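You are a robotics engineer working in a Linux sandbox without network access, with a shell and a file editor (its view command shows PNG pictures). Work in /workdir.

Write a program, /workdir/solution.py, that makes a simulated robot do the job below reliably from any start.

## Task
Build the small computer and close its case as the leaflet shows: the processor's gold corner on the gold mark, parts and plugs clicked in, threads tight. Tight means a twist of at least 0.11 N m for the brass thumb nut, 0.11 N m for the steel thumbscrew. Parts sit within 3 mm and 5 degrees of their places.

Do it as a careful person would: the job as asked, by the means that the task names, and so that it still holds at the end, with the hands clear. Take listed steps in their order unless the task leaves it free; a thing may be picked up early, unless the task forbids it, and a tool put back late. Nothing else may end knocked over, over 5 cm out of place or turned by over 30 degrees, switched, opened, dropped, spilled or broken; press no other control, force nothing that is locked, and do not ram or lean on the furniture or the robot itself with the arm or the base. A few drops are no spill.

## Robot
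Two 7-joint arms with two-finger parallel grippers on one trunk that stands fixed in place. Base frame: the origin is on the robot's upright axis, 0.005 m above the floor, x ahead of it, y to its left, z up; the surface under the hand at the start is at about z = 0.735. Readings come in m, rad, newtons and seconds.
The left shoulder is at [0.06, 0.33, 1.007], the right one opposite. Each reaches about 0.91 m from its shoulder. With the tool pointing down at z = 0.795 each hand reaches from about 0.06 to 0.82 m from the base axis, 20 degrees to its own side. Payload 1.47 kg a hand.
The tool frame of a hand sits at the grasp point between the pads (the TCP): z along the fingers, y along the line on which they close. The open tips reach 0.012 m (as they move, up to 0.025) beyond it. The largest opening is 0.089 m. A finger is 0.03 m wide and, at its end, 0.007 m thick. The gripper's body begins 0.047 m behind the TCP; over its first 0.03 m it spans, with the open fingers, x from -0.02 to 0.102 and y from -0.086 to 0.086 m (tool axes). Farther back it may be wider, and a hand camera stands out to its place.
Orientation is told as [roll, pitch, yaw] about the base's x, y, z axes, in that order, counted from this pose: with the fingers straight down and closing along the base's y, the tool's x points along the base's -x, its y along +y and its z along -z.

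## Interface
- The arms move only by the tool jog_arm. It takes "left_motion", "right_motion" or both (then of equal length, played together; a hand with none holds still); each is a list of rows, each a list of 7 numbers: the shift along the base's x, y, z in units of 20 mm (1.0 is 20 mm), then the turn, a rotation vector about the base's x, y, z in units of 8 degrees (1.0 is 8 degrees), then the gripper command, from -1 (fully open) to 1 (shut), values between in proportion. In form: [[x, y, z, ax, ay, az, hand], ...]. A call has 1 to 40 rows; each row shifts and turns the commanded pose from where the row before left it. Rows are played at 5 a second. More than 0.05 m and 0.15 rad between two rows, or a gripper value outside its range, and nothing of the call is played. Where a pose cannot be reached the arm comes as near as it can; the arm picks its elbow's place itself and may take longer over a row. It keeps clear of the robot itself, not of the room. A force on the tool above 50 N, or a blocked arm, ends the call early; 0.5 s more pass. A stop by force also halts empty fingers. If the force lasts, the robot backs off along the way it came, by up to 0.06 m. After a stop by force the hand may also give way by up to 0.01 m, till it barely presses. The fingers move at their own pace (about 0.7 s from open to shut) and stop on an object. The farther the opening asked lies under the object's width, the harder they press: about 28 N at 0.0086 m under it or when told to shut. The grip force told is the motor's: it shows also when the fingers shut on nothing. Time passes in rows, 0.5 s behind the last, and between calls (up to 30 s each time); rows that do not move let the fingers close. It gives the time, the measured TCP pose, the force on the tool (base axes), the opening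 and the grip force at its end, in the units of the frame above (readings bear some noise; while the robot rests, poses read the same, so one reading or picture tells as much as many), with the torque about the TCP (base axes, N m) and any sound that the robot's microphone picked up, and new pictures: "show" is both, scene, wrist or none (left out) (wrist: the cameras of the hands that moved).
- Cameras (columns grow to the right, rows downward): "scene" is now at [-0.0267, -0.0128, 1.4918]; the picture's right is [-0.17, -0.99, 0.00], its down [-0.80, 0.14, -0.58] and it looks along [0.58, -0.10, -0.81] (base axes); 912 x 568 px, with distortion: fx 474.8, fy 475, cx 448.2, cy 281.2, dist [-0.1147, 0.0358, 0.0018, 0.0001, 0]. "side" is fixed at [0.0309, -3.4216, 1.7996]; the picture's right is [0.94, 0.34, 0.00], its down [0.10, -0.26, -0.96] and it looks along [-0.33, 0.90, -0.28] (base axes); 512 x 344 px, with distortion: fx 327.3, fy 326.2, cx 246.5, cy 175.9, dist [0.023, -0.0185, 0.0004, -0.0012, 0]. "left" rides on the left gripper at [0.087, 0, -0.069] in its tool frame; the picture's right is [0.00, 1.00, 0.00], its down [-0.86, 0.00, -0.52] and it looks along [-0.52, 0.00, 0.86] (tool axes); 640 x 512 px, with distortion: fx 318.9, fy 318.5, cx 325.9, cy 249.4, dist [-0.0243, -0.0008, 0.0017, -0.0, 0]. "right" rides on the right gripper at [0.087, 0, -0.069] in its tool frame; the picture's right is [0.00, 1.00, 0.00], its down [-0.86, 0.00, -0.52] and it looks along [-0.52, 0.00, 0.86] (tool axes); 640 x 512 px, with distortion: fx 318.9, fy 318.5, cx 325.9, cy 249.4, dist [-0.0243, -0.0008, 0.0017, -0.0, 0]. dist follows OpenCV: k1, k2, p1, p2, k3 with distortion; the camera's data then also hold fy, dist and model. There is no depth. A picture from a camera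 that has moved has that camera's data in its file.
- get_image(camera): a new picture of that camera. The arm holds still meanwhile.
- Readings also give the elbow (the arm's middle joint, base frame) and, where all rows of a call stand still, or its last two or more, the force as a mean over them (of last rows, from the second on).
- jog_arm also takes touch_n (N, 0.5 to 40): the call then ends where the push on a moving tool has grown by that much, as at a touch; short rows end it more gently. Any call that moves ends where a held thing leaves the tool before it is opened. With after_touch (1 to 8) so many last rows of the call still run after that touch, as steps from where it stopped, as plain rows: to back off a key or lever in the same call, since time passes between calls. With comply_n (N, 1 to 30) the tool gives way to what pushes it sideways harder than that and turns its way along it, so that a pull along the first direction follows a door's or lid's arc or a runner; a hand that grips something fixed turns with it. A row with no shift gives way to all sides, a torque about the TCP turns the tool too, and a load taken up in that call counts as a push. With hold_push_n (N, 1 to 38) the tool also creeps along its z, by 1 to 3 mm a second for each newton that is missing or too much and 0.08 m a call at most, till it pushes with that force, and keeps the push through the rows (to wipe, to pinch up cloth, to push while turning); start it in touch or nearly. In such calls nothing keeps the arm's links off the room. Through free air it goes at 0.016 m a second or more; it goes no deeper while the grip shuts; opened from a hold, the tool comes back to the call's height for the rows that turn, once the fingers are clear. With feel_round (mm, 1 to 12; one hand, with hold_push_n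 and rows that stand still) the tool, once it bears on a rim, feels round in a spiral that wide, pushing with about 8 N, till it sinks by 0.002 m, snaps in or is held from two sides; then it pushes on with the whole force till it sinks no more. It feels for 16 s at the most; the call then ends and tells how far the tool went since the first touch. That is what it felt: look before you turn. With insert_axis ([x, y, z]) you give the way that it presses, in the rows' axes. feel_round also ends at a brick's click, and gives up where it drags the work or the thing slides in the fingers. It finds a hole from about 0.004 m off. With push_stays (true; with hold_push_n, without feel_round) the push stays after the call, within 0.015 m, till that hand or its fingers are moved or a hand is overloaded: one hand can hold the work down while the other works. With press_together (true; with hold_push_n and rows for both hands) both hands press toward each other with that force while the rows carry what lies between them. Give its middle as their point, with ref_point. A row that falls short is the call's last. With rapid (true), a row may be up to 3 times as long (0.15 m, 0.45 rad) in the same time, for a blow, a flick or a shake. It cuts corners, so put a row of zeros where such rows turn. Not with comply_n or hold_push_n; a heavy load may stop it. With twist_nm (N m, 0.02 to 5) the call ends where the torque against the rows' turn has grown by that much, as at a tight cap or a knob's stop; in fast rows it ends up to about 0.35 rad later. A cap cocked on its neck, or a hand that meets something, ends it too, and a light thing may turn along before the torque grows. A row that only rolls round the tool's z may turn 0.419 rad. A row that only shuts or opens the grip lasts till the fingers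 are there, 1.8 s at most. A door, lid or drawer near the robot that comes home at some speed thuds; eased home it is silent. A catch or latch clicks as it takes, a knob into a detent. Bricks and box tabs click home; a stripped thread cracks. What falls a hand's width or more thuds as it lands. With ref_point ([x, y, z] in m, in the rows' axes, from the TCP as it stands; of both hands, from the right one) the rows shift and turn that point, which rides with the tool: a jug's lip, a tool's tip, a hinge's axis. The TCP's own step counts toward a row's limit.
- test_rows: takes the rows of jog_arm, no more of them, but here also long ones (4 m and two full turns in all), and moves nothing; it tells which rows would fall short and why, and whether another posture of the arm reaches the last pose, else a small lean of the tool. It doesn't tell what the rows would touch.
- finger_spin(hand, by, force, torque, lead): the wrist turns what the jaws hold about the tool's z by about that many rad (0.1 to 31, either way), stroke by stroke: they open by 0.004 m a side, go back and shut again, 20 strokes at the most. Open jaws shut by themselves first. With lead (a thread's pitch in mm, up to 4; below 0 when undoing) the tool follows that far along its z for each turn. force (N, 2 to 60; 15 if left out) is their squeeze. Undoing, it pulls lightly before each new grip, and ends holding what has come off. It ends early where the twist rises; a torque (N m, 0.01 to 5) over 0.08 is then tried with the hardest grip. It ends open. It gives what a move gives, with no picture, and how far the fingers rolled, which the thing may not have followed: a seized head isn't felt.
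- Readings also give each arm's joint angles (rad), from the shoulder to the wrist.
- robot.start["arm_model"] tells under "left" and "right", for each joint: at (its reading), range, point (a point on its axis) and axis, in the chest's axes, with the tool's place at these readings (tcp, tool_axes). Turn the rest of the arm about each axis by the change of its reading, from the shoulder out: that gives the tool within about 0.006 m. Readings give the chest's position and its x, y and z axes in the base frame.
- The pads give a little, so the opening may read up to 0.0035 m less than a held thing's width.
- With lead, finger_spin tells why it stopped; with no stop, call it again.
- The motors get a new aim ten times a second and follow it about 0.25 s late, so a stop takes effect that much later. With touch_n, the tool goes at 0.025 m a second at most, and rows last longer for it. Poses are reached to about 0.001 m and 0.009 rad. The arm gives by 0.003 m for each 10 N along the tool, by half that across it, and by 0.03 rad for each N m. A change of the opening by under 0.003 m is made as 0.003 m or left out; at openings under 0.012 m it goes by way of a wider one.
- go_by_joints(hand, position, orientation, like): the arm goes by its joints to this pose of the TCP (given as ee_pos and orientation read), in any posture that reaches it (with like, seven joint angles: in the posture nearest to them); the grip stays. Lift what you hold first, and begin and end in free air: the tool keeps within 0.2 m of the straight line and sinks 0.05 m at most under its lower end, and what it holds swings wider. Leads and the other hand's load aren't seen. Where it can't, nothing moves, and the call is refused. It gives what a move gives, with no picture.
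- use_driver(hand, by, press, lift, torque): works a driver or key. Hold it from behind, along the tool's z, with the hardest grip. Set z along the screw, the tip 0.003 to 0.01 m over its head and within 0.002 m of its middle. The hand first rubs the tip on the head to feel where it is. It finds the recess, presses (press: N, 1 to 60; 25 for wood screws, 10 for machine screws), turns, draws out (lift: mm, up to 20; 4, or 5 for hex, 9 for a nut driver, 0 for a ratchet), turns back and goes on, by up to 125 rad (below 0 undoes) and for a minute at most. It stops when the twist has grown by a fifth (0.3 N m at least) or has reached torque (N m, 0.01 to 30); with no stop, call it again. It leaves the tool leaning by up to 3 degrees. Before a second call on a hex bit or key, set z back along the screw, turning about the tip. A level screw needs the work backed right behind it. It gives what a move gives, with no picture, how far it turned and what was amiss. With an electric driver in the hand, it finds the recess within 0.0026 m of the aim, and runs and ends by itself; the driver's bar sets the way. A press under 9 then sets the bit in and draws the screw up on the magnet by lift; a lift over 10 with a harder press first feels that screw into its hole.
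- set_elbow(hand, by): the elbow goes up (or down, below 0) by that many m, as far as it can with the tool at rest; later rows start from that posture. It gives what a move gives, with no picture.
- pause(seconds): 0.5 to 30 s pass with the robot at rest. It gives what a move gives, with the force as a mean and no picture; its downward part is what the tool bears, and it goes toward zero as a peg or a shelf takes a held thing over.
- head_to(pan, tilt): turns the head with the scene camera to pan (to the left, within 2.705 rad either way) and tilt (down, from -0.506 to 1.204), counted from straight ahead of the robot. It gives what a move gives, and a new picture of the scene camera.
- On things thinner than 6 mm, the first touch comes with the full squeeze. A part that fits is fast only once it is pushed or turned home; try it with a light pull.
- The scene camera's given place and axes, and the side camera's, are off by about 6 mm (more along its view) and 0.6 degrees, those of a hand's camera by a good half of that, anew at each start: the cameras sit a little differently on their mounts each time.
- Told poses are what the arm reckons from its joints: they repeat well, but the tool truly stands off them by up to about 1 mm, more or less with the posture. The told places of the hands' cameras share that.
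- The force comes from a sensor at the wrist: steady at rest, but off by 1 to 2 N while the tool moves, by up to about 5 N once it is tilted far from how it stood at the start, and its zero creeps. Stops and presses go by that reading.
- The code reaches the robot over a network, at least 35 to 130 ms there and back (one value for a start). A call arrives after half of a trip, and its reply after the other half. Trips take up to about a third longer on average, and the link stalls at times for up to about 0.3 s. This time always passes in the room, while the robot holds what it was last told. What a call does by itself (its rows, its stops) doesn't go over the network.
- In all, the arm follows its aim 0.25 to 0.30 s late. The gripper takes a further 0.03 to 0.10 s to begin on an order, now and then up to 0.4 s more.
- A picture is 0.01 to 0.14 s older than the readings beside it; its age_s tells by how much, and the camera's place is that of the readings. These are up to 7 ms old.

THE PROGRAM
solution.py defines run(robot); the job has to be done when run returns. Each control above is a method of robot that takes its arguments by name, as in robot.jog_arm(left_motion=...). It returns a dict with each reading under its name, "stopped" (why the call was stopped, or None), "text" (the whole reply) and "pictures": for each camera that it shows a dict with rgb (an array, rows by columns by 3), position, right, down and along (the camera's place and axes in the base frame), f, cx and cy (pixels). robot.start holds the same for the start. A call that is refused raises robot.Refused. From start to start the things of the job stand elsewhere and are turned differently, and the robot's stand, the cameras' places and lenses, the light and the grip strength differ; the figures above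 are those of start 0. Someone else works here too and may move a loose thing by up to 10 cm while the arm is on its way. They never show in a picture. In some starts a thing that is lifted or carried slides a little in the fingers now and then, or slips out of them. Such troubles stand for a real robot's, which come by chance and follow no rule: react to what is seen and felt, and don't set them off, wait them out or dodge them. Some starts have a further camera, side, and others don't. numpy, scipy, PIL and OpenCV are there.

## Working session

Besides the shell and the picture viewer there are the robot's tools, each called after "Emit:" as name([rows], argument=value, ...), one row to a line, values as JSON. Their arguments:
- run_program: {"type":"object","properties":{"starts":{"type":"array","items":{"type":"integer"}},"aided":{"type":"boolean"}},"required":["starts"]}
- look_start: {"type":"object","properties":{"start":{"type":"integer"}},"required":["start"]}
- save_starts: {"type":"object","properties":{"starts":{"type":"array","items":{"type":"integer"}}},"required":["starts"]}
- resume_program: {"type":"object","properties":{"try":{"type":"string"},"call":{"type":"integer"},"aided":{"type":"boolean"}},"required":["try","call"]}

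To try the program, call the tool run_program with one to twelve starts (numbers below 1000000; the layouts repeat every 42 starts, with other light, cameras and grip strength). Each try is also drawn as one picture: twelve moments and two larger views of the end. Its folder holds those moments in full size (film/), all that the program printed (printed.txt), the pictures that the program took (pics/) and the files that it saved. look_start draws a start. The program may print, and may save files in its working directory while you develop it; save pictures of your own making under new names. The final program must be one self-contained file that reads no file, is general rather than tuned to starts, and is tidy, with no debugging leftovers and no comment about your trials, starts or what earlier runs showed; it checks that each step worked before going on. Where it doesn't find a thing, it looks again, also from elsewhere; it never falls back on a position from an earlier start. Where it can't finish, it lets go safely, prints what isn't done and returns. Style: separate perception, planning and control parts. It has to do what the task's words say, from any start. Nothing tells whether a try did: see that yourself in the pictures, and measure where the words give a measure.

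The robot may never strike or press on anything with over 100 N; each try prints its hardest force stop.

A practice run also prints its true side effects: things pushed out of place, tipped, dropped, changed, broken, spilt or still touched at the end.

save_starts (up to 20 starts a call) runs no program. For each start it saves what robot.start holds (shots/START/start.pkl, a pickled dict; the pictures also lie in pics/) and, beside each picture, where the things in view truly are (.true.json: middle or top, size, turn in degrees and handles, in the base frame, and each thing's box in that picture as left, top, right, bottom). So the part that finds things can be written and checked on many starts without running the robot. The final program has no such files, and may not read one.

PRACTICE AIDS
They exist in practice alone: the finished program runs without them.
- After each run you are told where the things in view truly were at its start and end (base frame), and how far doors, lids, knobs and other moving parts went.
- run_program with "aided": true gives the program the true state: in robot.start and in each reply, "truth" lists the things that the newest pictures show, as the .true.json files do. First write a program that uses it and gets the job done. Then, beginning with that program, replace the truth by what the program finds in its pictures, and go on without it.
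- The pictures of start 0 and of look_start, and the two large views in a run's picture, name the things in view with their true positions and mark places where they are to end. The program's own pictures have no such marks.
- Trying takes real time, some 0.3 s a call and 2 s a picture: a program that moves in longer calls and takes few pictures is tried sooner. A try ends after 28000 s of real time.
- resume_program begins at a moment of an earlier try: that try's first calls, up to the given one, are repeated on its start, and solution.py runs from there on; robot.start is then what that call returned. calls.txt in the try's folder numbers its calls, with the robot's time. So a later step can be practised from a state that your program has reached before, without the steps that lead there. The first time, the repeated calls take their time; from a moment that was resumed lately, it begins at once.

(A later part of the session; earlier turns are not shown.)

```bash
cd /workdir && cat src/r_hand.py src/f_scene.py
```

```text
# ======================================================================================
# Control: the hands, and the skills built from their moves
# ======================================================================================

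TOOL_DOWN = pose(np.diag([-1.0, 1.0, -1.0]))


class Failed(Exception):
    """A step did not work out."""


class Stuck(Exception):
    """A hand cannot get free, so the arms must not move any more."""


class Hand:
    """One arm with its gripper and camera. Both hands share the robot's latest readings."""

    def __init__(self, robot, side, readings):
        self.robot, self.side, self.readings = robot, side, readings
        chest = pose(Rotation.from_matrix(np.array(readings["chest axes"]).T).as_matrix(), readings["chest position"])
        self.kinematics = Kinematics(robot.start["arm_model"][side], chest)
        self.mount, self.error = np.eye(4), np.eye(4)
        self.aim, self.opening = self.T, self.width
        self.part = self.grip = None
        self.clicked, self.trail = False, collections.deque(maxlen=8)

    def _reading(self, name):
        return np.array(self.readings[f"{self.side}_{name}"], float)

    @property
    def T(self):
        told = pose(Rotation.from_euler("xyz", self._reading("orientation")).as_matrix(), self._reading("ee_pos"))
        return self.error @ told @ TOOL_DOWN

    @property
    def joints(self):
        return self._reading("joint angles")

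    @property
    def force(self):
        return self._reading("force")

    @property
    def width(self):
        return float(np.clip(self._reading("width"), 0, WIDEST))

    @property
    def load(self):
        """The box round the held part, in the tool's frame."""
        return self.part.bounds.at(inverse(self.grip.T)) if self.part else None

    @property
    def placed(self):
        return gripper_shape(self.width + bool(self.part) * MM).at(self.T)

    def correct(self, change):
        """Takes in by how much the tool truly stands off its reading; that holds until the arm swings elsewhere."""
        self.error, self.aim = rigid(change @ self.error), rigid(change @ self.aim)
        if self.part:
            self.part.T = self.T @ inverse(self.grip.T)

    def _call(self, control, aim=None, **arguments):
        """Runs a control. The robot goes on from `aim`, or from where the tool is if the call ended early."""
        try:
            reply = getattr(self.robot, control)(**arguments)
        except self.robot.Refused as refusal:
            log("REFUSED", self.side, control, self.joints, {k: np.array(v) for k, v in arguments.items()}, self.readings["left_joint angles"], self.readings["right_joint angles"])  #DEV
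            raise Failed(f"the robot refused a move: {refusal}") from refusal
        self.readings.update(reply)
        reply["short"] = bool(reply["stopped"]) or any("out of reach" in name for name in reply)
        self.aim = self.T if aim is None or reply["short"] else aim
        if self.part:
            self.part.T = self.T @ inverse(self.grip.T)
        heard = str(reply.get("heard"))
        self.clicked = heard.rfind("snap") > heard.rfind("pop") or self.clicked and "pop" not in heard
        log_call(self, control, aim, arguments, reply)  #DEV
        if self.part and self.width < max(0.5 * MM, self.grip.width - 6 * MM):
            self.part.astray, self.part = True, None
            raise Failed("it slipped out of the fingers")
        return reply

    def jog(self, targets, pace=0.2, rest=1, **options):
        """Moves straight through the poses at a pace in m/s, then rests for some rows."""
        grip, rows, before = float(np.clip(1 - self.opening / (WIDEST / 2), -1, 1)), [], self.aim
        for T in targets:
            step = step_between(before, T)
            count = int(np.ceil(max(np.linalg.norm(step[:3]) / (0.2 * pace), np.linalg.norm(step[3:]) / 0.12, 1e-6)))
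            rows += [[*(step / count / np.repeat((0.02, 8 * DEG), 3)).tolist(), grip]] * count
            before = T
        rows += [[0.0] * 6 + [grip]] * rest
        for first in range(0, len(rows), 40):
            reply = self._call("jog_arm", before, **{f"{self.side}_motion": rows[first:first + 40]}, **options)
            if reply["short"]:
                break
        return reply

    def glide(self, *targets, **options):
        """Moves straight through free air."""
        if self.jog(targets, **options)["short"]:
            raise Failed(f"the {self.side} hand was stopped on its way")

    def swing(self, *route):
        """Goes through postures by the joints; where the robot finds no way for that, the tool is led along the same path."""
        for joints in route:
            self.correct(inverse(self.error))
            self.trail.append(self.joints)
            path = self.kinematics.forward(np.linspace(self.joints, joints, 13))[0]
            orientation = Rotation.from_matrix((path[-1] @ TOOL_DOWN)[:3, :3]).as_euler("xyz")
            try:
                reply = self._call("go_by_joints", path[-1], hand=self.side, position=path[-1, :3, 3].tolist(),
                                   orientation=orientation.tolist(), like=joints.tolist())
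            except Failed:
                reply = self.jog(path[1:], pace=0.1)
            if reply["short"]:
                raise Failed(f"the {self.side} arm was stopped on its way")

    def touch(self, step, force, pace):
        """Goes on by a step, up to a touch; tells whether there was one."""
        return self.jog([shift(*step) @ self.aim], pace, touch_n=force)["short"]

    def loaded(self, T, force):
        """The aim at which the springy arm stands at a pose with that much more force on the tool."""
        return stepped(T, -self.kinematics.give(self.joints) @ force)

    def wiggle(self, T, radius):
        """Circles round a pose, out to a radius and back, while pressing down lightly."""
        ways = [min(1, 3 * share, 3 - 3 * share) * bearing(1080 * share) for share in np.linspace(0, 1, 25)]
        self.jog([self.loaded(shift(*radius * way) @ T, 3.5 * Z - 1.5 * way) for way in ways], rest=2)

    def bear_down(self, force, zero):
        """Presses straight down with about that force."""
        self.jog([self.loaded(self.aim, force * Z + zero - self.force)], pace=0.02, rest=2)

    def ease(self):
        """Takes all force off without moving."""
        self.jog([self.T], pace=0.04, rest=2)

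    def set_opening(self, opening):
        if abs(opening - self.opening) > MM:
            self.opening = opening
            self.jog([])

    def let_go(self, opening):
        self.part = None
        self.set_opening(opening)

    def look(self, partner):
        picture = self.robot.get_image(camera=self.side)["pictures"][self.side]
        view = View(picture, self.mount, Shape.join([self.placed, partner.placed]))
        view.told = self.error @ view.told
        save_view(view, self)  #DEV
        return view
BENCH_HEIGHT = 0.738
BENCH_BY_CASE = shift_mm(-242, 645)
LEAST_MERIT, SURE_MERIT = 0.25, 0.42


class Scene:
    """Where the things are, as far as the pictures have shown."""

    def __init__(self, parts):
        self.case, self.bench, self.leaflet, self.tray = (Thing(*named) for named in (
            ("case", CASE), ("bench", BENCH), ("leaflet", LEAFLET), ("tray", TRAY)))
        self.card_rack, self.disk_rack = Thing("card holder", CARD_RACK), Thing("disk holder", DISK_RACK)
        self.parts, self.hood = parts, next(part for part in parts if part.shape is HOOD)
        self.things = [self.case, self.bench, self.leaflet, self.tray, self.card_rack, self.disk_rack, *parts]

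    @property
    def level(self):
        return self.case.T[2, 3]

    def scenery(self, *without):
        return Shape.join([FLOOR] + [thing.placed for thing in self.things if thing.T is not None and thing not in without])

    def held_by(self, thing):
        return [part for part in self.parts if part.home and part.home[0] == thing.name]

    def holder_of(self, part):
        return next((thing for thing in self.things if part in self.held_by(thing)), None)

    def is_behind_case(self, part):
        x, y, _ = apply(inverse(self.case.T) @ part.T, part.middle)
        return x > 0.118 and abs(y) < 0.2

    def laden(self, thing):
        """The shape of a thing with the parts that it holds, and the scenery round them."""
        held = self.held_by(thing)
        return Shape.join([thing.shape, *(part.shape.at(part.home[1]) for part in held)]), self.scenery(thing, *held)

    def move(self, thing, T):
        """Gives a thing a new pose, or none; the parts that it holds go with it."""
        thing.T = T
        for part in self.held_by(thing):
            part.T = None if T is None else T @ part.home[1]

    def obstacles(self, *without):
        """Coarse boxes for the arms to keep off; until the case is found, room for any layout."""
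        if self.case.T is None:
            walls = [WALLS[:1].at(flat_pose(x, 0.5, 0.7, yaw * DEG)) for x, yaw in ((0.1, 16), (0.65, -16))]
            return Shape.join([TRUNK, *walls, Shape.of(box((150, 2000), 3000, (0, 900), GREY), box((720, 2000), 3000, (0, 1010), GREY))])
        boxes = [TRUNK, WALLS.at(self.bench.T), CASE_BULK.at(self.case.T)]
        if self.hood.T is None or self.disk_rack.T is None:
            boxes.append(BENCH.at(self.bench.T @ shift(z=0.16)))
        return Shape.join(boxes + [thing.placed[thing.shape.hard] if thing.shape.hard.sum() < 5 else thing.bounds.at(thing.T)
                                   for thing in self.things[1:] if thing.T is not None and thing not in without
                                   and (thing.T[2, 3] < self.level + 0.06 or thing is self.hood)])

    def finger_obstacles(self, part):
        """All that the fingers must keep off when they handle a part; they may graze the bench."""
        return Shape.join([self.scenery(part, self.bench), Shape.join([BENCH, WALLS]).at(self.bench.T @ shift_mm(z=-1))])

    def find_case(self, views):
        """Finds the case roughly; the bench and the leaflet get a first place beside it."""
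        ground = Shape.of(box(9000, 9000, (700, 725), BENCH_BLUE))
        T = sweep(CASE, shift(0.57, 0, BENCH_HEIGHT), 0.22, 30, views, ground)[1]
        fit = fit_shape(CASE, T, freedom(T, (7, 7, 9), (0.3, 0.3, 2)), clearest_views(views, CASE.at(T), ground, 1), ground, 5, 2)
        log("find_case", round(fit.support, 2), fit.count, pp(fit.T))  #DEV
        if fit.support > 0.4 and fit.count > 500:
            self.case.T = flat_pose(*fit.T[:3, 3], yaw_of(fit.T))
            self.bench.T, self.leaflet.T = self.case.T @ BENCH_BY_CASE, self.case.T @ shift(0.18, 0.33)
        return self.case.T is not None

    def calibrate(self, views):
        """Fits the case in each view, then solves for its pose and for the errors of the cameras' mounts."""
        mounts = list({id(view.mount): view.mount for view in views}.values())
        ground = FLOOR.at(shift(z=self.level))
        ground.colour = BENCH.colour
        for shifts, turns, tries in (((7, 7, 8), (0.3, 0.3, 2), 2), (1.5, 0.2, 1)):
            fits = [fit_shape(CASE, self.case.T, freedom(self.case.T, shifts, turns), [view], ground, 5, tries) for view in views]
            usable = [(view, fit) for view, fit in zip(views, fits) if fit.count > 300 and fit.support > 0.4]
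            arm_error = np.diag(np.repeat((0.35 * MM, 0.04 * DEG), 3) ** 2)
            weights = [np.linalg.cholesky(np.linalg.inv(9 * fit.covariance + arm_error)).T for _, fit in usable]

            def residuals(unknown):
                case, errors = twisted(self.case.T, unknown[:6]), unknown[6:].reshape(-1, 6)
                mount_of = {id(mount): twisted(np.eye(4), error) for mount, error in zip(mounts, errors)}
                apart = [weight @ twist_between(case, view.told @ mount_of[id(view.mount)] @ inverse(view.T) @ fit.T)
                         for (view, fit), weight in zip(usable, weights)]
                return np.concatenate([*apart, case[2, :2] / (0.03 * DEG), (errors / np.repeat((8 * MM, 0.5 * DEG), 3)).ravel()])

            solution = least_squares(residuals, np.zeros(6 + 6 * len(mounts)), loss="soft_l1", x_scale=MM)
            log("calibrate", len(usable), np.array([f.support for f in fits]), [f.count for f in fits], "rms", np.sqrt(np.mean(solution.fun ** 2)).round(2), solution.x * 1e3)  #DEV
            self.case.T = twisted(self.case.T, solution.x[:6])
            for mount, error in zip(mounts, solution.x[6:].reshape(-1, 6)):
                mount[:] = twisted(np.eye(4), error)
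        return all(sum(view.mount is mount for view, _ in usable) >= 4 for mount in mounts)

    def fit(self, thing, guess, free, views, tries=1):
        shape, scenery = self.laden(thing)
        views = clearest_views(views, shape.at(guess), scenery)
        fit = fit_shape(shape, guess, free, views, scenery, min(1.6 + 35 * thing.size, 6), tries)
        fit.colour = colour_agreement(shape.at(fit.T), views, scenery)
        return fit

    def anchor(self, views):
        """For each view, the correction that puts the case in its place: the arm's error. Follows the case if it has slid."""
        def fit_each():
            shape = Shape.join([CASE, HOOD.at(self.hood.home[1])]) if self.hood.seated else CASE
            scenery = self.scenery(self.case, self.hood.seated and self.hood)
            fits = [fit_shape(shape, self.case.T, freedom(self.case.T, 1.3, 0.18), [view], scenery, 5) for view in views]
            log("    anchor", *("%.2f %d %s" % (fit.support, fit.count, tw(self.case.T, fit.T)) for fit in fits))  #DEV
            return fits, max(fits, key=lambda fit: fit.count)

        fits, widest = fit_each()
        if widest.count > 150 and widest.support < 0.4:
            found = self.search(self.case, [self.case.T], 0.11, 30, views)
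            if found.support > widest.support + 0.08:
                self.move(self.case, flat_pose(*found.T[:2, 3], self.level, yaw_of(found.T)))
                fits, widest = fit_each()
        good = [fit.count > 80 and fit.support > 0.3 for fit in fits]
        drift = sum(twist_between(self.case.T, fit.T) * usable for fit, usable in zip(fits, good)) / 4
        self.move(self.case, twisted(self.case.T, drift * (1, 1, 0, 0, 0, 1)))
        return [self.case.T @ inverse(fit.T) if usable else np.eye(4) for fit, usable in zip(fits, good)]

    def follow(self, thing, views, shifts, turns, frame=None, further=4):
        """Fits a thing near where it is thought to be, or further off if it is not there; tells whether it was seen."""
        frame = shift(*apply(thing.T, thing.middle)) if frame is None else frame
        free = freedom(thing.T, shifts, turns, frame)
        near, far = self.fit(thing, thing.T, free, views), self.fit(thing, thing.T, (free.T * further).T, views, 3)
        fit = max(near, far, key=lambda fit: fit.support * np.sqrt(max(near.count, far.count))
                  - 0.17 * np.linalg.norm(twist_between(thing.T, fit.T) @ np.linalg.pinv(free)))
        log("    follow", thing.name, "near %.2f far %.2f c %.2f n %d" % (near.support, far.support, fit.colour, fit.count), "moved", tw(frame, fit.T @ inverse(thing.T) @ frame))  #DEV
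        note_fit(self, thing, fit, views)  #DEV
        seen = (fit.support - 0.18) * np.sqrt(fit.count) > 1.2 and (fit.colour > 0.1 or fit.support > 0.45)
        if seen:
            self.move(thing, fit.T)
        return seen

    def follow_resting(self, part, views):
        """Fits a part that rests on something, after the holder that it stands in; tells whether it was seen."""
        holder = self.holder_of(part)
        return ((holder in (None, self.case) or self.follow(holder, views, (1, 1, 0), (0, 0, 0.4)))
                and self.follow(part, views, (1.5, 1.5, 0.3), (0.1, 0.1, 0.05 / part.size), further=(4, 4, 1, 1, 1, 4)))

    def settle(self, part, views):
        """Lets a loose part tilt or rise off the bench, if that fits the views clearly better."""
        frame = shift(*apply(part.T, part.middle))
        level, free = (self.fit(part, part.T, freedom(part.T, *play, frame), views, 3)
                       for play in (((2, 2, 0.1), (0, 0, 3)), (2, (4, 4, 3))))
        log("    settle", part.name, "%.2f %.2f" % (level.support, free.support), tw(part.T, level.T), tw(part.T, free.T))  #DEV
        part.T = free.T if free.support > level.support + 0.08 else level.T
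        if part.shape is FAN:
            scenery = self.scenery(part)
            log("    fan", np.array([sum(fan_likeness(part.T @ way, view, scenery) for view in views) for way in FAN_TURNS]))  #DEV
            part.T = max((part.T @ way for way in FAN_TURNS), key=lambda T: sum(fan_likeness(T, view, scenery) for view in views))

    def search(self, thing, guesses, reach, leeway, views):
        """The best fit of a thing that rests near one of the guesses."""
        shape, scenery = self.laden(thing)
        found = sorted((sweep(shape, T, reach, leeway, views, scenery) for T in guesses), key=lambda hit: -hit[0])
        log("  swept", [((apply(T, thing.middle)[:2] * 1e3).astype(int).tolist(), round(s, 2)) for s, T in found[:4]])  #DEV
        fits, play = [Fit(None)], 1.2 + 8 * thing.size
        for score, T in found[:3]:
            if score > 0.6 * found[0][0]:
                free = freedom(T, (play, play, 0.1), (0, 0, 1.5 + 0.1 / thing.size), shift(*apply(T, thing.middle)))
                fits += [self.fit(thing, T @ way, free, views) for way in turns(1 + (thing is self.hood))]
        fits.sort(key=lambda fit: -fit.merit)
        log("search", thing.name, *("(%.2f s%.2f c%.2f n%d %s)" % (f.merit, f.support, f.colour, f.count, (apply(f.T, thing.middle)[:2] * 1e3).round()) for f in fits[:3] if f.T is not None))  #DEV
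        return fits[0]

    def find_near(self, thing, guesses, leeway, views):
        """Finds a large thing within some 14 cm of a guess, by a finer search if need be; tells whether it was found."""
        fit = self.search(thing, guesses, 0.14, leeway, views)
        if fit.support < 0.35:
            tiles = [shift(x, y) @ T for T in guesses for x, y in itertools.product((-0.085, 0, 0.085), repeat=2)]
            fit = max(fit, self.search(thing, tiles, 0.045, leeway, views), key=lambda fit: fit.support)
        if fit.support > 0.22:
            self.move(thing, fit.T)
        return fit.support > 0.22

    def find_fixtures(self, views):
        """Finds the bench, the leaflet, the hood and the holders, with the parts that stand in them."""
        self.move(self.case, self.case.T)
        self.bench.T, self.leaflet.T = self.case.T @ BENCH_BY_CASE, None
        self.bench.T = fit_shape(BENCH, self.bench.T, freedom(self.bench.T, (8, 8, 0), (0, 0, 0.3), self.case.T), views,
                                 Shape.join([self.scenery(self.bench), TRUNK]), 12).T
        return all([self.find_near(thing, [self.case.T @ shift(x, y) for x in xs], leeway, views) for thing, xs, y, leeway in (
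            (self.hood, (-0.08, 0.04, 0.16), -0.43, 90), (self.leaflet, (0.22,), 0.33, 15), (self.tray, (-0.17,), 0.11, 15),
            (self.disk_rack, (-0.1,), 0.42, 60), (self.card_rack, (0.08,), 0.37, 45))])

    def find_loose(self, part, views):
        """Finds a part that lies on the bench, on any of its faces; tells the merit of the best fit."""
        rests = [shift(*-apply(rest, part.middle)[:2]) @ rest for rest in part.rests()]
        lying, hiding = part.shape.at(rests[0]), Shape.join([TRUNK, self.scenery(part, self.bench)[1:]])
        grid = apply(self.bench.T, np.dstack(np.broadcast_arrays(*np.ogrid[0:0.6:0.003, -1.24:-0.01:0.003], lying.centre[:, 2].max())))
        spots, best = colour_spots(part.shape, np.median(part.bounds.half), grid, views, hiding, 10 if part.pitch else 6), Fit(None)
        for count, rest in enumerate(rests):
            if count < 2 or best.merit < SURE_MERIT:
                fit = self.search(part, [shift(x, y, self.level) @ rest for x, y, _ in spots], 0.8 * min(part.size, 0.025), 180, views)
                best = fit if fit.merit > best.merit else best
        if best.merit > LEAST_MERIT:
            part.T, part.home, part.astray = best.T, None, best.merit < SURE_MERIT
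            self.settle(part, views)
        return best.merit
```

```bash
cd /workdir && cat src/c2_parts.py src/n_grasps.py
```

```text
@dataclass(eq=False)
class Grip:
    """A pose of the tool in a part's frame, the part's width between the pads, and the side that the tool slants in from."""
    T: np.ndarray
    width: float
    cost: float = 0.0
    slant: tuple = (0, 0, 0)

    def backed(self, distance):
        return shift(*distance * unit(self.slant - self.T[:3, 2])) @ self.T


@dataclass(eq=False)
class Thing:
    name: str
    shape: Shape
    tilts: tuple = ((0, 0),)
    T: np.ndarray = None

    def __post_init__(self):
        self.bounds = self.shape.bounds()
        self.middle, self.size = self.bounds.centre[0], self.bounds.radius[0]

    @property
    def placed(self):
        return self.shape.at(self.T)

    def rests(self):
        """The poses in which it lies on a level: tipped about x, then y, by each pair of degrees in `tilts`."""
        poses = [turn(Y * about_y * DEG) @ turn(X * about_x * DEG) for about_x, about_y in self.tilts]
        return [shift(z=-self.shape.at(T).corners()[:, 2].min()) @ T for T in poses]


@dataclass(eq=False)
class Part(Thing):
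    seat: np.ndarray = None      # where it belongs, in the case's frame
    depth: float = 0.0           # how far above its seat it meets the rim
    drop: float = 0.0            # how far above its seat the fingers may have to let it go
    rest: float = 0.0            # how far above its seat it rests until it is clicked in or screwed down
    most: float = 42             # the hardest push that is tried for its click, in newtons
    pitch: float = 0.0           # of its thread, in mm
    twins: tuple = (np.eye(4),)  # the turns that leave it looking the same
    grips: tuple = ()            # grips that can seat it
    spare_grips: tuple = ()      # grips that can only lift it
    presses: tuple = ()          # ways of setting the finger tips on its top
    home: tuple = None           # the name of the thing that holds it, and its pose there
    origin: tuple = None         # the home that it was taken from, and may have slipped back into
    meeting: np.ndarray = None   # for a plug on its lead: where it changes hands, in the case's frame
    detour: tuple = None         # for a plug: by how many mm its way bends, to clear the case and keep the lead slack
    astray: bool = False         # whether it has left the place where it was last seen
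    seated: bool = False

    @property
    def clicks(self):
        return self.rest > 0 and not self.pitch


def pinch(tips, along, closing, width, cost=0.0, slant=(0, 0, 0)):
    """The two grips, one for each side of the camera, that put the finger tips at a point (mm)."""
    tcp = np.array(tips) * MM - along * tip_reach(width * MM)
    return [Grip(facing(along, side * np.cross(closing, along), tcp), width * MM, cost, slant) for side in (1, -1)]


def top_pinch(tips, closing, width, slant=(0, 0, 0)):
    """Grips from straight above, and leaning ones that let the arm reach further."""
    ways = [(-Z, 0)] + [(unit(side * np.cross(closing, Z) - Z), 0.4) for side in (-0.4, 0.4)]
    return [grip for along, cost in ways for grip in pinch(tips + (8 + 3 * cost) * Z + 8 * along, along, closing, width, cost, slant)]


def turns(count, axis=Z, height=0):
    return [shift_mm(z=height) @ turn(axis * 2 * np.pi * k / count) @ shift_mm(z=-height) for k in range(count)]


FAN_TURNS = [face @ side for face in turns(2) for side in turns(4, X, 30)]


def parts_in_order():
    """The parts in the order of the leaflet."""
    upright, overturned, on_sides = (0, 0), (180, 0), ((90, 0), (-90, 0))
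    processor = Part("processor", PROCESSOR, (upright, overturned), seat=shift_mm(-2.8, 54, 21.7), depth=3.2 * MM, drop=1.6 * MM,
                     grips=pinch((0, 0, 2.0), -Z, Y, 38) + pinch((0, 0, 2.0), -Z, X, 38), home=("tray", shift_mm(z=16)))
    cooler = Part("cooler", COOLER, (upright, overturned, (90, 0)), seat=shift_mm(-3, 53.8, 27), depth=12.2 * MM, twins=turns(2),
                  grips=top_pinch(24 * Z, Y, 58) + pinch((0, 0, 24), -Z, X, 58, 0.3))
    nuts = [Part(f"{name} thumb nut", NUT, ((0, 82.7), overturned), seat=shift_mm(x, y, 29.7), depth=10.9 * MM, rest=5 * MM, pitch=0.7,
                 twins=turns(12), grips=pinch((0, 0, 39.5), -Z, Y, 18) + pinch((6.5, 0, 43), -bearing(180, 15), Y, 18, 1),
                 spare_grips=pinch((3, 0, 18), X, Y, 8) + pinch((2.5, 0, 2), bearing(0, 97.3), Y, 8, 0.3) + pinch((5, 0, 52), X, Y, 18, 0.3))
            for name, (x, y) in zip(("rear", "front"), STUD_PLACES)]
    cell = Part("clock cell", CELL, ((0, 90),), seat=shift_mm(-86, 77, 15.5), depth=8.2 * MM, rest=3.5 * MM, most=27, twins=turns(2),
                grips=pinch((0, 0, 11.5), -Z, X, 3.2) + pinch((0, 0, 15), -Z, X, 3.2, 1), home=("tray", shift_mm(0, -57, 4)))
    sink = Part("heat sink", HEAT_SINK, (upright, overturned, (90, 0), (0, 90)), seat=shift_mm(-60, 130, 17), depth=3.3 * MM, rest=1.5 * MM,
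                twins=turns(2), grips=pinch((0, 0, 8), -Z, Y, 32) + pinch((0, 0, 8), -Z, X, 32, 0.1), presses=pinch((0, 0, 19.7), -Z, X, 0))
    memory = [Part(f"{name} memory module", MEMORY, on_sides, seat=shift_mm(-2.7, y + 0.5, 15.3), depth=18.2 * MM, rest=3.7 * MM,
                   grips=top_pinch(19 * Z, Y, 6.8), presses=pinch((0, 0, 34), -Z, X, 0) + pinch((0, 0, 34), -Z, Y, 0),
                   home=("card holder", shift_mm(0, place, 4.5)))
              for name, y, place in (("left", 2, 25), ("right", -22, 63))]
    cards = [Part(name, shape, on_sides, seat=shift_mm(62, y, 16), depth=8.3 * MM, rest=1.5 * MM, grips=pinch((-2, 0, 48), -Z, Y, 1.6),
                  presses=pinch((-2, 0, 64.3), -Z, X, 0), home=("card holder", shift_mm(0, place, 4.5)))
             for name, shape, y, place in (("sound card", SOUND_CARD, 111, -60), ("network card", NETWORK_CARD, 151, -14))]
    fan = Part("case fan", FAN, ((0, -90), upright), seat=shift_mm(99, 28, 50), depth=24 * MM, rest=1.5 * MM,
               grips=[grip for x, z, lean in ((-13, 45, 5), (-11, 43, 17), (-9, 42, 30))
                      for grip in pinch((x, 0, z), -bearing(180, lean), Y, 60, lean / 60)],
               spare_grips=[Grip(way @ grip.T, grip.width) for way in FAN_TURNS for grip in pinch((-2, 0, 24), -X, Y, 60)],
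               presses=pinch((-4, 0, 60), -Z, Y, 0) + pinch((-3, 0, 61), -bearing(180, 10), X, 0))
    plugs = [Part(name, shape, seat=shift_mm(x, y, 17.3), depth=9.4 * MM, rest=3.7 * MM, grips=grips, spare_grips=spare_grips,
                  presses=pinch((-20.5, 0, 29.3), -Z, Y, 0), home=("case", shift_mm(place, -159, height) @ turn(X * -90 * DEG)),
                  meeting=shift_mm(0.85 * x - 3, -115, 67) @ turn(X * -55 * DEG), detour=(12, 0, 1) if x < 0 else (3, 0, 6))
             for name, shape, x, y, place, height, grips, spare_grips in (
                 ("data plug", DATA_PLUG, -60, -50, 6.5, 49.3, top_pinch((-10, 0, 19), Y, 8.3, -0.7 * X), pinch((0, 2.2, 0), Y, X, 15.7)),
                 ("power plug", POWER_PLUG, 22.2, -48.6, 57, 50.7, top_pinch((-4, 0, 14), Y, 10.6, -0.7 * X), pinch((31, 3.3, 14.6), Y, Z, 29.3)))]
    disks = [Part(f"{name} disk", DISK, ((0, 90),), seat=shift_mm(x, y, 11.8), depth=36.2 * MM, rest=1.5 * MM, twins=turns(2),
                  grips=top_pinch(78 * Z, X, 7), presses=pinch((0, 0, 100), -Z, Y, 0), home=("disk holder", shift_mm(place, 0, 5)))
             for name, (x, y), place in zip(("rear", "middle", "front"), BAY_PLACES, (-40, 0, 40))]
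    hood = Part("hood", HOOD, seat=shift_mm(0, 0.5, 5), depth=118 * MM, grips=top_pinch((-10, 0, 128), X, 17.4))
    screws = [Part(f"{name} thumbscrew", SCREW, ((0, 90), (0, 59), overturned), seat=shift_mm(x, y, 115), depth=8.3 * MM, rest=4.5 * MM,
                   pitch=0.8, twins=turns(12),
                   grips=[grip for x, z, lean, cost in ((0, 13.5, 0, 0), (0, 17.3, 0, 0.2), (0, 18.5, 0, 0.8), (6.5, 18, 26, 1), (6.5, 20.5, 26, 1.5))
                          for grip in pinch((x, 0, z), -bearing(180, lean), Y, 18, cost)],
                   spare_grips=pinch((6, 0, 0.3), X, Y, 18) + pinch((4, 0, 26), X, Y, 18) + pinch((0, 0, 7), Z, Y, 3.5)
                   + pinch((4, 0, -8.7), X, Y, 3.5) + pinch((10, 0, 20), bearing(0, 121), Y, 18))
              for name, (x, y) in zip(("left", "right"), SCREW_PLACES)]
    return [processor, cooler, *nuts, cell, sink, *memory, *cards, fan, *plugs, *disks, hood, *screws]
APPROACH = 0.055
HOVER = 0.008
HAND_OVER_COST, SET_ASIDE_COST = 3.0, 11.0
CRAMPED_COST, DESPERATE_COST = 9.0, 15.0
STROKE = 1.6  # rad of one turning stroke on a thread
HOOD_LIFT, HOOD_TURNING_PLACE = 0.14, (0.56, -0.33)
GIVING_SLACK, TAKING_SLACK = 0.012, 0.018


@dataclass(eq=False)
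class Stance:
    """How a hand stands to a part, and the opening that leaves its fingers room there."""
    hand: "Hand"
    grip: Grip
    twin: np.ndarray
    opening: float
    cost: float
    later: list = ()

    def tool(self, part_pose, back=0.0):
        return part_pose @ self.twin @ self.grip.backed(back)


def cheapest(stances):
    return min((stance for stance in stances if np.isfinite(stance.cost)), key=lambda stance: stance.cost, default=None)


def backward(T, distance):
    return T @ shift(z=-distance)


def upward(T, distance):
    return shift(z=1.3 * distance) @ T


def finger_room(poses, width, scenery):
    """The opening for a grip that passes through some tool poses, and a cost that grows as the room shrinks."""
    scenery = scenery[np.linalg.norm(scenery.centre - poses[0][:3, 3], axis=1) < scenery.radius + 0.3]

    def free(opening, nudge=np.eye(4)):
        return all(gripper_shape(min(opening, WIDEST)).at(nudge @ T).clearance(scenery, 0.002) > 0.2 * MM for T in poses)

    slacks = list(itertools.takewhile(lambda slack: free(width + slack), np.array((0, 3, 5, 8, 12, 18, 26)) * MM))
    if len(slacks) < 2:
        return WIDEST, np.inf
    sideways = unit(np.cross(poses[0][:3, 1], Z))
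    blocked = sum(not free(width + slacks[-1] / 2, shift(*sideways * step * MM)) for step in (-4, -1.5, 1.5, 4))
    return min(width + min(slacks[-1], MM + 0.65 * slacks[-1]), WIDEST), 0.15 * (7 - len(slacks)) ** 2 + 0.5 * blocked ** 2


def waists(part):
    """Places where a part as it lies has two opposite faces side by side: the middle, the way across and the width."""
    shape, up, found = part.shape[part.shape.hard], part.T[2, :3], {}
    for i in np.argsort(-np.prod(shape.half, 1))[:3]:
        R, half, centre = shape.R[i], shape.half[i], shape.centre[i]
        closings = list(R.T)
        if shape.round[i]:
            level = unit(np.cross(R[:, 2], up + 0.01 * R[:, 0]))
            closings[:2] = axis_rotations(R[:, 2], np.array((0, -12, 12, -24, 24, -60, 60, 90)) * DEG) @ level
        top, along = centre + up * (0.999 - shape[[i]].cast(centre + up, -up[None])[0]), R[:, half.argmax()] * half.max()
        places = [centre, top] + [centre + share * along for share in (-0.7, 0.7) if half.max() > 0.012]
        for closing, place in itertools.product((way for way in closings if abs(way @ up) < 0.55), places):
            (near, _, facing_near), (far, _, facing_far) = (shape.cast(place + side * closing, -side * closing[None]) for side in (1, -1))
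            if min(facing_near[0] @ closing, -facing_far[0] @ closing) > 0.98 and 2 - near[0] - far[0] < WIDEST - 0.01:
                middle = place + closing * (far - near) / 2
                found[tuple(np.r_[middle * 400, np.abs(closing) * 20, closing @ up * 20].round())] = middle, closing, 2 - near[0] - far[0]
    return found.values()


def loose_grips(part, scenery):
    """Grips from above that have room on a part as it lies, with the deepest bite for each way of standing to it."""
    up = part.T[2, :3]
    scenery = scenery[np.linalg.norm(scenery.centre - part.T[:3, 3], axis=1) < scenery.radius + 0.25].at(inverse(part.T))
    for (middle, closing, width), lean, aside in itertools.product(waists(part), (0, -0.25, 0.25, -0.45, 0.45, -0.65, 0.65), (0, -12, 12)):
        along = unit(closing * (closing @ up) - up + lean * np.cross(closing, up))
        lever = np.linalg.norm(np.cross(middle - part.middle, up))
        for bite in (14, 8, 4, 2.5, 1.5):
            tips = middle / MM + bite * along + aside * np.cross(closing, along)
            grips = [grip for grip in pinch(tips, along, closing, round(width / MM, 1), 3 / min(bite, 15 - abs(aside)) + 30 * lever + abs(lean))
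                     if all(gripper_shape(grip.width + slack).at(grip.T).clearance(scenery, 0.002) > 0.2 * MM for slack in (3 * MM, 0))]
            if grips and gripper_shape(grips[0].width + 1.5 * MM).at(grips[0].T).clearance(part.shape, 0.002) > 0.5 * MM:
                yield from grips
                break


@functools.lru_cache(200)
def second_grips(part, grip):
    """The grips that have room on a part beside a first one: each with its twin, its opening and that room."""
    def swept(width, slack):
        opened = gripper_shape(min(width + slack, WIDEST))
        return Shape.join([gripper_shape(width), opened, opened.at(shift(z=-0.025))])

    holding, found = swept(grip.width, GIVING_SLACK).at(grip.T), []
    for new in (*part.grips, *part.spare_grips):
        taking = swept(new.width, TAKING_SLACK).at(new.T)
        for twin in (twin for twin in part.twins if (twin @ new.T)[:3, 2] @ grip.T[:3, 2] < 0.3):
            room = taking.at(twin).clearance(holding, 0.005)
            if room > 0.3 * MM:
                found.append((new, twin, min(new.width + TAKING_SLACK, WIDEST), room))
    return found


class Planner:
    """Chooses grips, viewpoints and routes for the hands as they stand in the scene."""

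    def __init__(self, scene, hands):
        self.scene, self.hands = scene, hands
        self.failures = []  # the hands and tool poses at which a step went wrong
        self.parked = {hand: Reach(hand.kinematics, scene.obstacles()).posture([self.parking(hand)])[0] for hand in hands}

    @staticmethod
    def parking(hand):
        return facing(-Z, X, (0.4, 0.34 if hand.side == "left" else -0.43, 1.13))

    def partner(self, hand):
        return self.hands[hand is self.hands[0]]

    def blame(self, hand, T):
        """A cost that makes a hand stand otherwise where a step has gone wrong before."""
        return sum(1 + (gap(T, tool)[1] < 0.1) for other, tool in self.failures if other is hand and gap(T, tool)[0] < 0.12)

    def reach(self, hand, partner_joints=None, without=None, hands_meet=False, load=None):
        partner = self.partner(hand)
        places, radii = Reach(partner.kinematics, None, load=partner.load).balls(partner.joints if partner_joints is None else partner_joints)
        count = len(partner.kinematics.ball_radii if hands_meet else radii)
        return Reach(hand.kinematics, self.scene.obstacles(hand.part, without), (places[:, :count], radii[:count]), load or hand.load)

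    def route(self, hand, poses):
        """Postures that lead to above the first pose, in a posture that suits them all; None if there are none."""
        reach = self.reach(hand, hands_meet=bool(self.partner(hand).part))
        joints, cost = reach.posture([reach.above(poses[0]), *poses], hand.joints)
        return self.reach(hand).route(hand.joints, joints, hand.trail) if np.isfinite(cost) else None

    def carrying(self, part, start, end):
        """The poses through which a plug or the hood is carried straight; none for parts that swing with the arm."""
        if part.meeting is not None:
            return [shift(*self.scene.case.T[:3, :3] @ part.detour * MM) @ halfway(start, end), end]
        if part is not self.scene.hood:
            return []
        height, yaw = self.scene.level + HOOD_LIFT, wrap(yaw_of(end) - yaw_of(start))
        turning = [flat_pose(*HOOD_TURNING_PLACE, height, yaw_of(start) + angle) for angle in np.linspace(0, yaw, 6)]
        nearer = shift(*self.scene.case.T[:3, 0] * min(0, 0.62 - start[0, 3])) @ start
        return [shift(z=0.04) @ start] + [shift(z=height - T[2, 3]) @ T for T in (nearer, *turning, end)] + [end]

    def stances(self, part, part_pose, hand, grip, way_out, carried=(), twins=None):
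        """A stance for each twin of a part at a pose; `way_out` gives the tool's pose before or after."""
        scenery = self.scene.finger_obstacles(part)
        load = None if grip in part.presses else part.bounds.at(inverse(grip.T))
        reach = self.reach(hand, self.parked[self.partner(hand)], part, load=load)
        for twin in twins or part.twins:
            T, *later = (pose @ twin @ grip.T for pose in (part_pose, *carried))
            if T[2, 2] < -0.3:
                opening, cost = finger_room([T, way_out(T, 0.02), way_out(T, APPROACH), *later], grip.width, scenery)
                if np.isfinite(cost):
                    cost += reach.posture([reach.above(way_out(T, APPROACH)), T, *later])[1]
                    yield Stance(hand, grip, twin, opening, cost + self.blame(hand, T) + 0.1 * grip.cost, later)

    def seating(self, part, hand, grip):
        """The best stance for setting a part into its seat with a grip."""
        if part.pitch and (grip.T[2, 2] > -0.87 or abs(grip.T[2, 1]) > 0.1):
            return None
        seat = self.scene.case.T @ shift(z=part.drop) @ part.seat
        further = [seat @ turn(-Z * STROKE * share) for share in (0.5, 1) if part.pitch]
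        if part.meeting is not None and not hand.part:
            further = self.carrying(part, seat, self.scene.case.T @ part.meeting)
        return cheapest(self.stances(part, seat, hand, grip, upward, further))

    def pressing(self, part):
        """The best stance for pressing on the top of a part that rests in its seat."""
        return cheapest(stance for hand, grip in itertools.product(self.hands, part.presses)
                        for stance in self.stances(part, self.scene.case.T @ part.seat, hand, grip, upward))

    def free_place(self, hand):
        """A tool pose at which the held part touches the bench in a free place, or None."""
        part, scene = hand.part, self.scene
        spots = apply(scene.case.T, [(x, y, 0.02) for x in np.arange(-0.17, 0.16, 0.03) for y in np.arange(-0.5, 0.52, 0.03)])
        room = scene.scenery(part, scene.bench).distance(spots) - part.size
        attitudes = [hand.aim] * int(hand.aim[2, 2] < -0.7) + [facing(-Z, bearing(yaw)) for yaw in (0, -90, 90)]
        for spot in spots[np.argsort(0.05 * np.linalg.norm(spots - hand.aim[:3, 3], axis=1) - np.minimum(room, 0.06))[:40]]:
            for attitude in attitudes:
                lying = pose(attitude[:3, :3], spot) @ inverse(hand.grip.T)
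                lowest = Shape.join([part.shape, gripper_shape(hand.grip.width).at(hand.grip.T)]).at(lying).corners()[:, 2].min()
                lying = shift(z=scene.level - lowest) @ lying
                if cheapest(self.stances(part, shift(z=0.002) @ lying, hand, hand.grip, upward, twins=part.twins[:1])):
                    return lying @ hand.grip.T
        return None

    def takings(self, part, giver, grip, costs):
        """The stances in which the other hand can take a part from a grip, with the costs from there on."""
        taker = self.partner(giver)
        if part.meeting is not None and giver.side == "left":
            return []
        return [Stance(taker, new, twin, opening, HAND_OVER_COST + new.cost + costs[taker, new] - 50 * room)
                for new, twin, opening, room in second_grips(part, grip) if np.isfinite(costs[taker, new])]

    def costs_to_seat(self, part):
        """For each hand and grip, the cost of getting the part seated from there, by hand-overs if need be."""
        costs = {}
        for hand, grip in itertools.product(self.hands, (*part.grips, *part.spare_grips)):
            seating = self.seating(part, hand, grip) if grip in part.grips else None
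            costs[hand, grip] = seating.cost if seating else np.inf
        for _ in range(2 if part.spare_grips else 0):
            costs = {key: min([cost, *(stance.cost for stance in self.takings(part, *key, costs))]) for key, cost in costs.items()}
        return costs

    def picking(self, part, costs):
        """The stance in which to pick a part up: with its own grips if they have room, else with any that has."""
        def rate(options, twins=None):
            for hand, grip, cost in options:
                for stance in self.stances(part, part.T, hand, grip, backward, carried, twins) if np.isfinite(cost) else ():
                    stance.cost += grip.cost + cost + 3 * abs(stance.tool(part.T)[2, 1])
                    yield stance

        def onward(hand, grip):
            ways = [self.seating(part, hand, grip), *self.takings(part, hand, grip, costs)]
            return min([SET_ASIDE_COST, *(way.cost + 1 for way in ways if way)])

        carried = self.carrying(part, part.T, self.scene.case.T @ (part.seat if part.meeting is None else part.meeting))
        stances = list(rate((*key, cost) for key, cost in costs.items()))
        if not carried and not any(stance.cost < CRAMPED_COST - 1 for stance in stances):
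            scenery = self.scene.finger_obstacles(part)
            grips = sorted(loose_grips(part, scenery), key=lambda grip: grip.cost + finger_room([part.T @ grip.T], grip.width, scenery)[1])
            options = ((hand, grip, onward(hand, grip)) for grip in grips for hand in self.hands
                       if cheapest(self.stances(part, part.T, hand, grip, backward, twins=part.twins[:1])))
            stances += rate(itertools.islice(options, 60), part.twins[:1])
        return cheapest(stances)

    def picking_cost(self, part, hood_pose):
        """What it would cost to pick a part up and seat it if the hood stood at that pose."""
        hood = self.scene.hood
        hood.T, actual = hood_pose, hood.T
        stance, hood.T = self.picking(part, self.costs_to_seat(part)), actual
        return stance.cost if stance else np.inf

    def hood_removal(self):
        """The stance for taking the hood to a free place well to the right of the case."""
        hood, scenery = self.scene.hood, self.scene.scenery(self.scene.hood, self.scene.bench)
        places = [self.scene.case.T @ flat_pose(x, y, 0, yaw * DEG)
                  for x, y, yaw in itertools.product((0, 0.05, -0.05, 0.1, 0.16), (-0.43, -0.47, -0.39), (-90, 90))]
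        free = [shift(z=0.012) @ T for T in places if HOOD[:1].at(T).clearance(scenery) > 0.015]
        return cheapest(stance for T in free[:6] for grip in hood.grips
                        for stance in self.stances(hood, hood.T, self.hands[1], grip, backward, self.carrying(hood, hood.T, T)))

    def way_up(self, hand):
        """The pose above a hand at which it is clear of everything: drawn toward the shoulder if it is out of reach."""
        reach, inward = self.reach(hand), unit((hand.kinematics.shoulder - hand.aim[:3, 3]) * (1, 1, 0))
        poses = (reach.above(shift(*inward * distance) @ hand.aim) for distance in (0, 0.015, 0.03, 0.06))
        return next((T for T in poses if len(hand.kinematics.postures(T))), hand.aim)

    def meeting_poses(self, giver, taken, reach):
        """Poses in free air at which the held part could pass to a second tool pose in its frame, each with a cost."""
        given = giver.grip.T
        spread = facing(unit(given[:3, 2] - taken[:3, 2]), given[:3, 2] + taken[:3, 2] + 0.01 * given[:3, 0], giver.part.middle)
        toward_taker = facing(-Y if giver.side == "left" else Y, -Z) @ inverse(spread)
        rolls = (0, -35, 35) if given[:3, 2] @ taken[:3, 2] > -0.9 else (0, -90, 90, 180)
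        for (y, cost), yaw, roll in itertools.product(((0.2, 0), (0.08, 0.3)), (0, -35, 35), rolls):
            T = shift(*apply(self.scene.case.T, (-0.05, y, 0.06))) @ turn(Z * yaw * DEG) @ turn(Y * roll * DEG) @ toward_taker
            T = max((reach.above(T @ tool) @ inverse(tool) for tool in (given, taken)), key=lambda raised: raised[2, 3])
            yield T, cost + 4 * (T[2, 3] - self.scene.level)

    def meeting(self, giver, taking):
        """The pose at which a part is best handed over, and its cost."""
        part, taken, case = giver.part, taking.tool(np.eye(4)), self.scene.case.T
        alone, best = Reach(giver.kinematics, self.scene.obstacles(part), load=giver.load), (None, np.inf)
        for T, surcharge in self.meeting_poses(giver, taken, alone) if part.meeting is None else [(case @ part.meeting, 0)]:
            joints, cost = alone.posture([T @ giver.grip.T, backward(T @ giver.grip.T, APPROACH)], giver.joints)
            cost += surcharge + self.blame(giver, T @ giver.grip.T) + self.blame(taking.hand, T @ taken)
            if cost < best[1]:
                beside, before = self.reach(taking.hand, joints, part, hands_meet=True), backward(T @ taken, 2 * APPROACH)
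                way = [beside.above(before), before, *(later @ taken for later in (T, *self.carrying(part, T, case @ part.seat)))]
                best = min(best, (T, cost + beside.posture(way)[1]), key=lambda option: option[1])
        return best

    def route_to_see(self, hand, target, sights):
        """A route to the first of some sights of a target (direction, distance, camera sides) that the hand can get to."""
        partner = self.partner(hand)
        raised = Reach(partner.kinematics, self.scene.obstacles()).posture([shift(z=0.04) @ partner.aim], partner.joints, 20)[0]
        reach = self.reach(hand, None if raised is None else np.array([partner.joints, raised]))
        for direction, distance, sides in sights:
            poses = [T for T in (tool_to_see(target, direction, distance, side) for side in sides) if reach.hand_room(T) > 0.022]
            joints, cost, T = min(((*reach.posture([T], hand.joints), T) for T in poses), key=lambda option: option[1], default=(0, np.inf, 0))
            if cost < 1.3 and reach.room(joints).min() > 0.018:
                route = reach.route(hand.joints, joints, hand.trail)
                if route:
                    return route
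        return []

    def route_to_watch(self, holder):
        """A route to where the other hand's camera best tells where a held part is."""
        part, hand = holder.part, self.partner(holder)
        foot = part.T @ shift(z=part.depth / 2)
        scenery = Shape.join([self.scene.scenery(part), gripper_shape(holder.width).at(holder.T)])
        target, nearest = apply(part.T, part.middle * (1, 1, 0.5)), 0.19 + part.size

        def information(camera):
            edges = Edges(View.imagined(camera), part.placed, scenery, 3 + 30 * part.size)
            J = edges.jacobian(foot) * np.repeat((MM, DEG), 3) * edges.weight[:, None]
            return J.T @ J

        def doubt(direction):
            variances = np.diag(np.linalg.inv(known + information(facing(-direction, Z, target + direction * nearest))))
            crossing = max(0, (unit(holder.kinematics.shoulder - target) - unit(hand.kinematics.shoulder - target)) @ direction)
            return variances @ (1, 1, 0.3, 0.1, 0.1, 0) * (1 + 6 * crossing)

        known = information(holder.T @ CAMERA_ON_TOOL) + np.eye(6)
        directions = [bearing(azimuth, tilt) for azimuth in range(0, 360, 30) for tilt in (40, 58)]
        sights = [(value * (nearest + further) ** 2, direction, nearest + further)
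                  for direction, value in zip(directions, map(doubt, directions)) for further in (0, 0.04, 0.09)]
        return self.route_to_see(hand, target, [(direction, distance, [side * unit(np.cross(Z, direction)) - Z for side in (0, -1, 1, -9, 9)])
                                                for _, direction, distance in sorted(sights, key=lambda sight: sight[0])])
```

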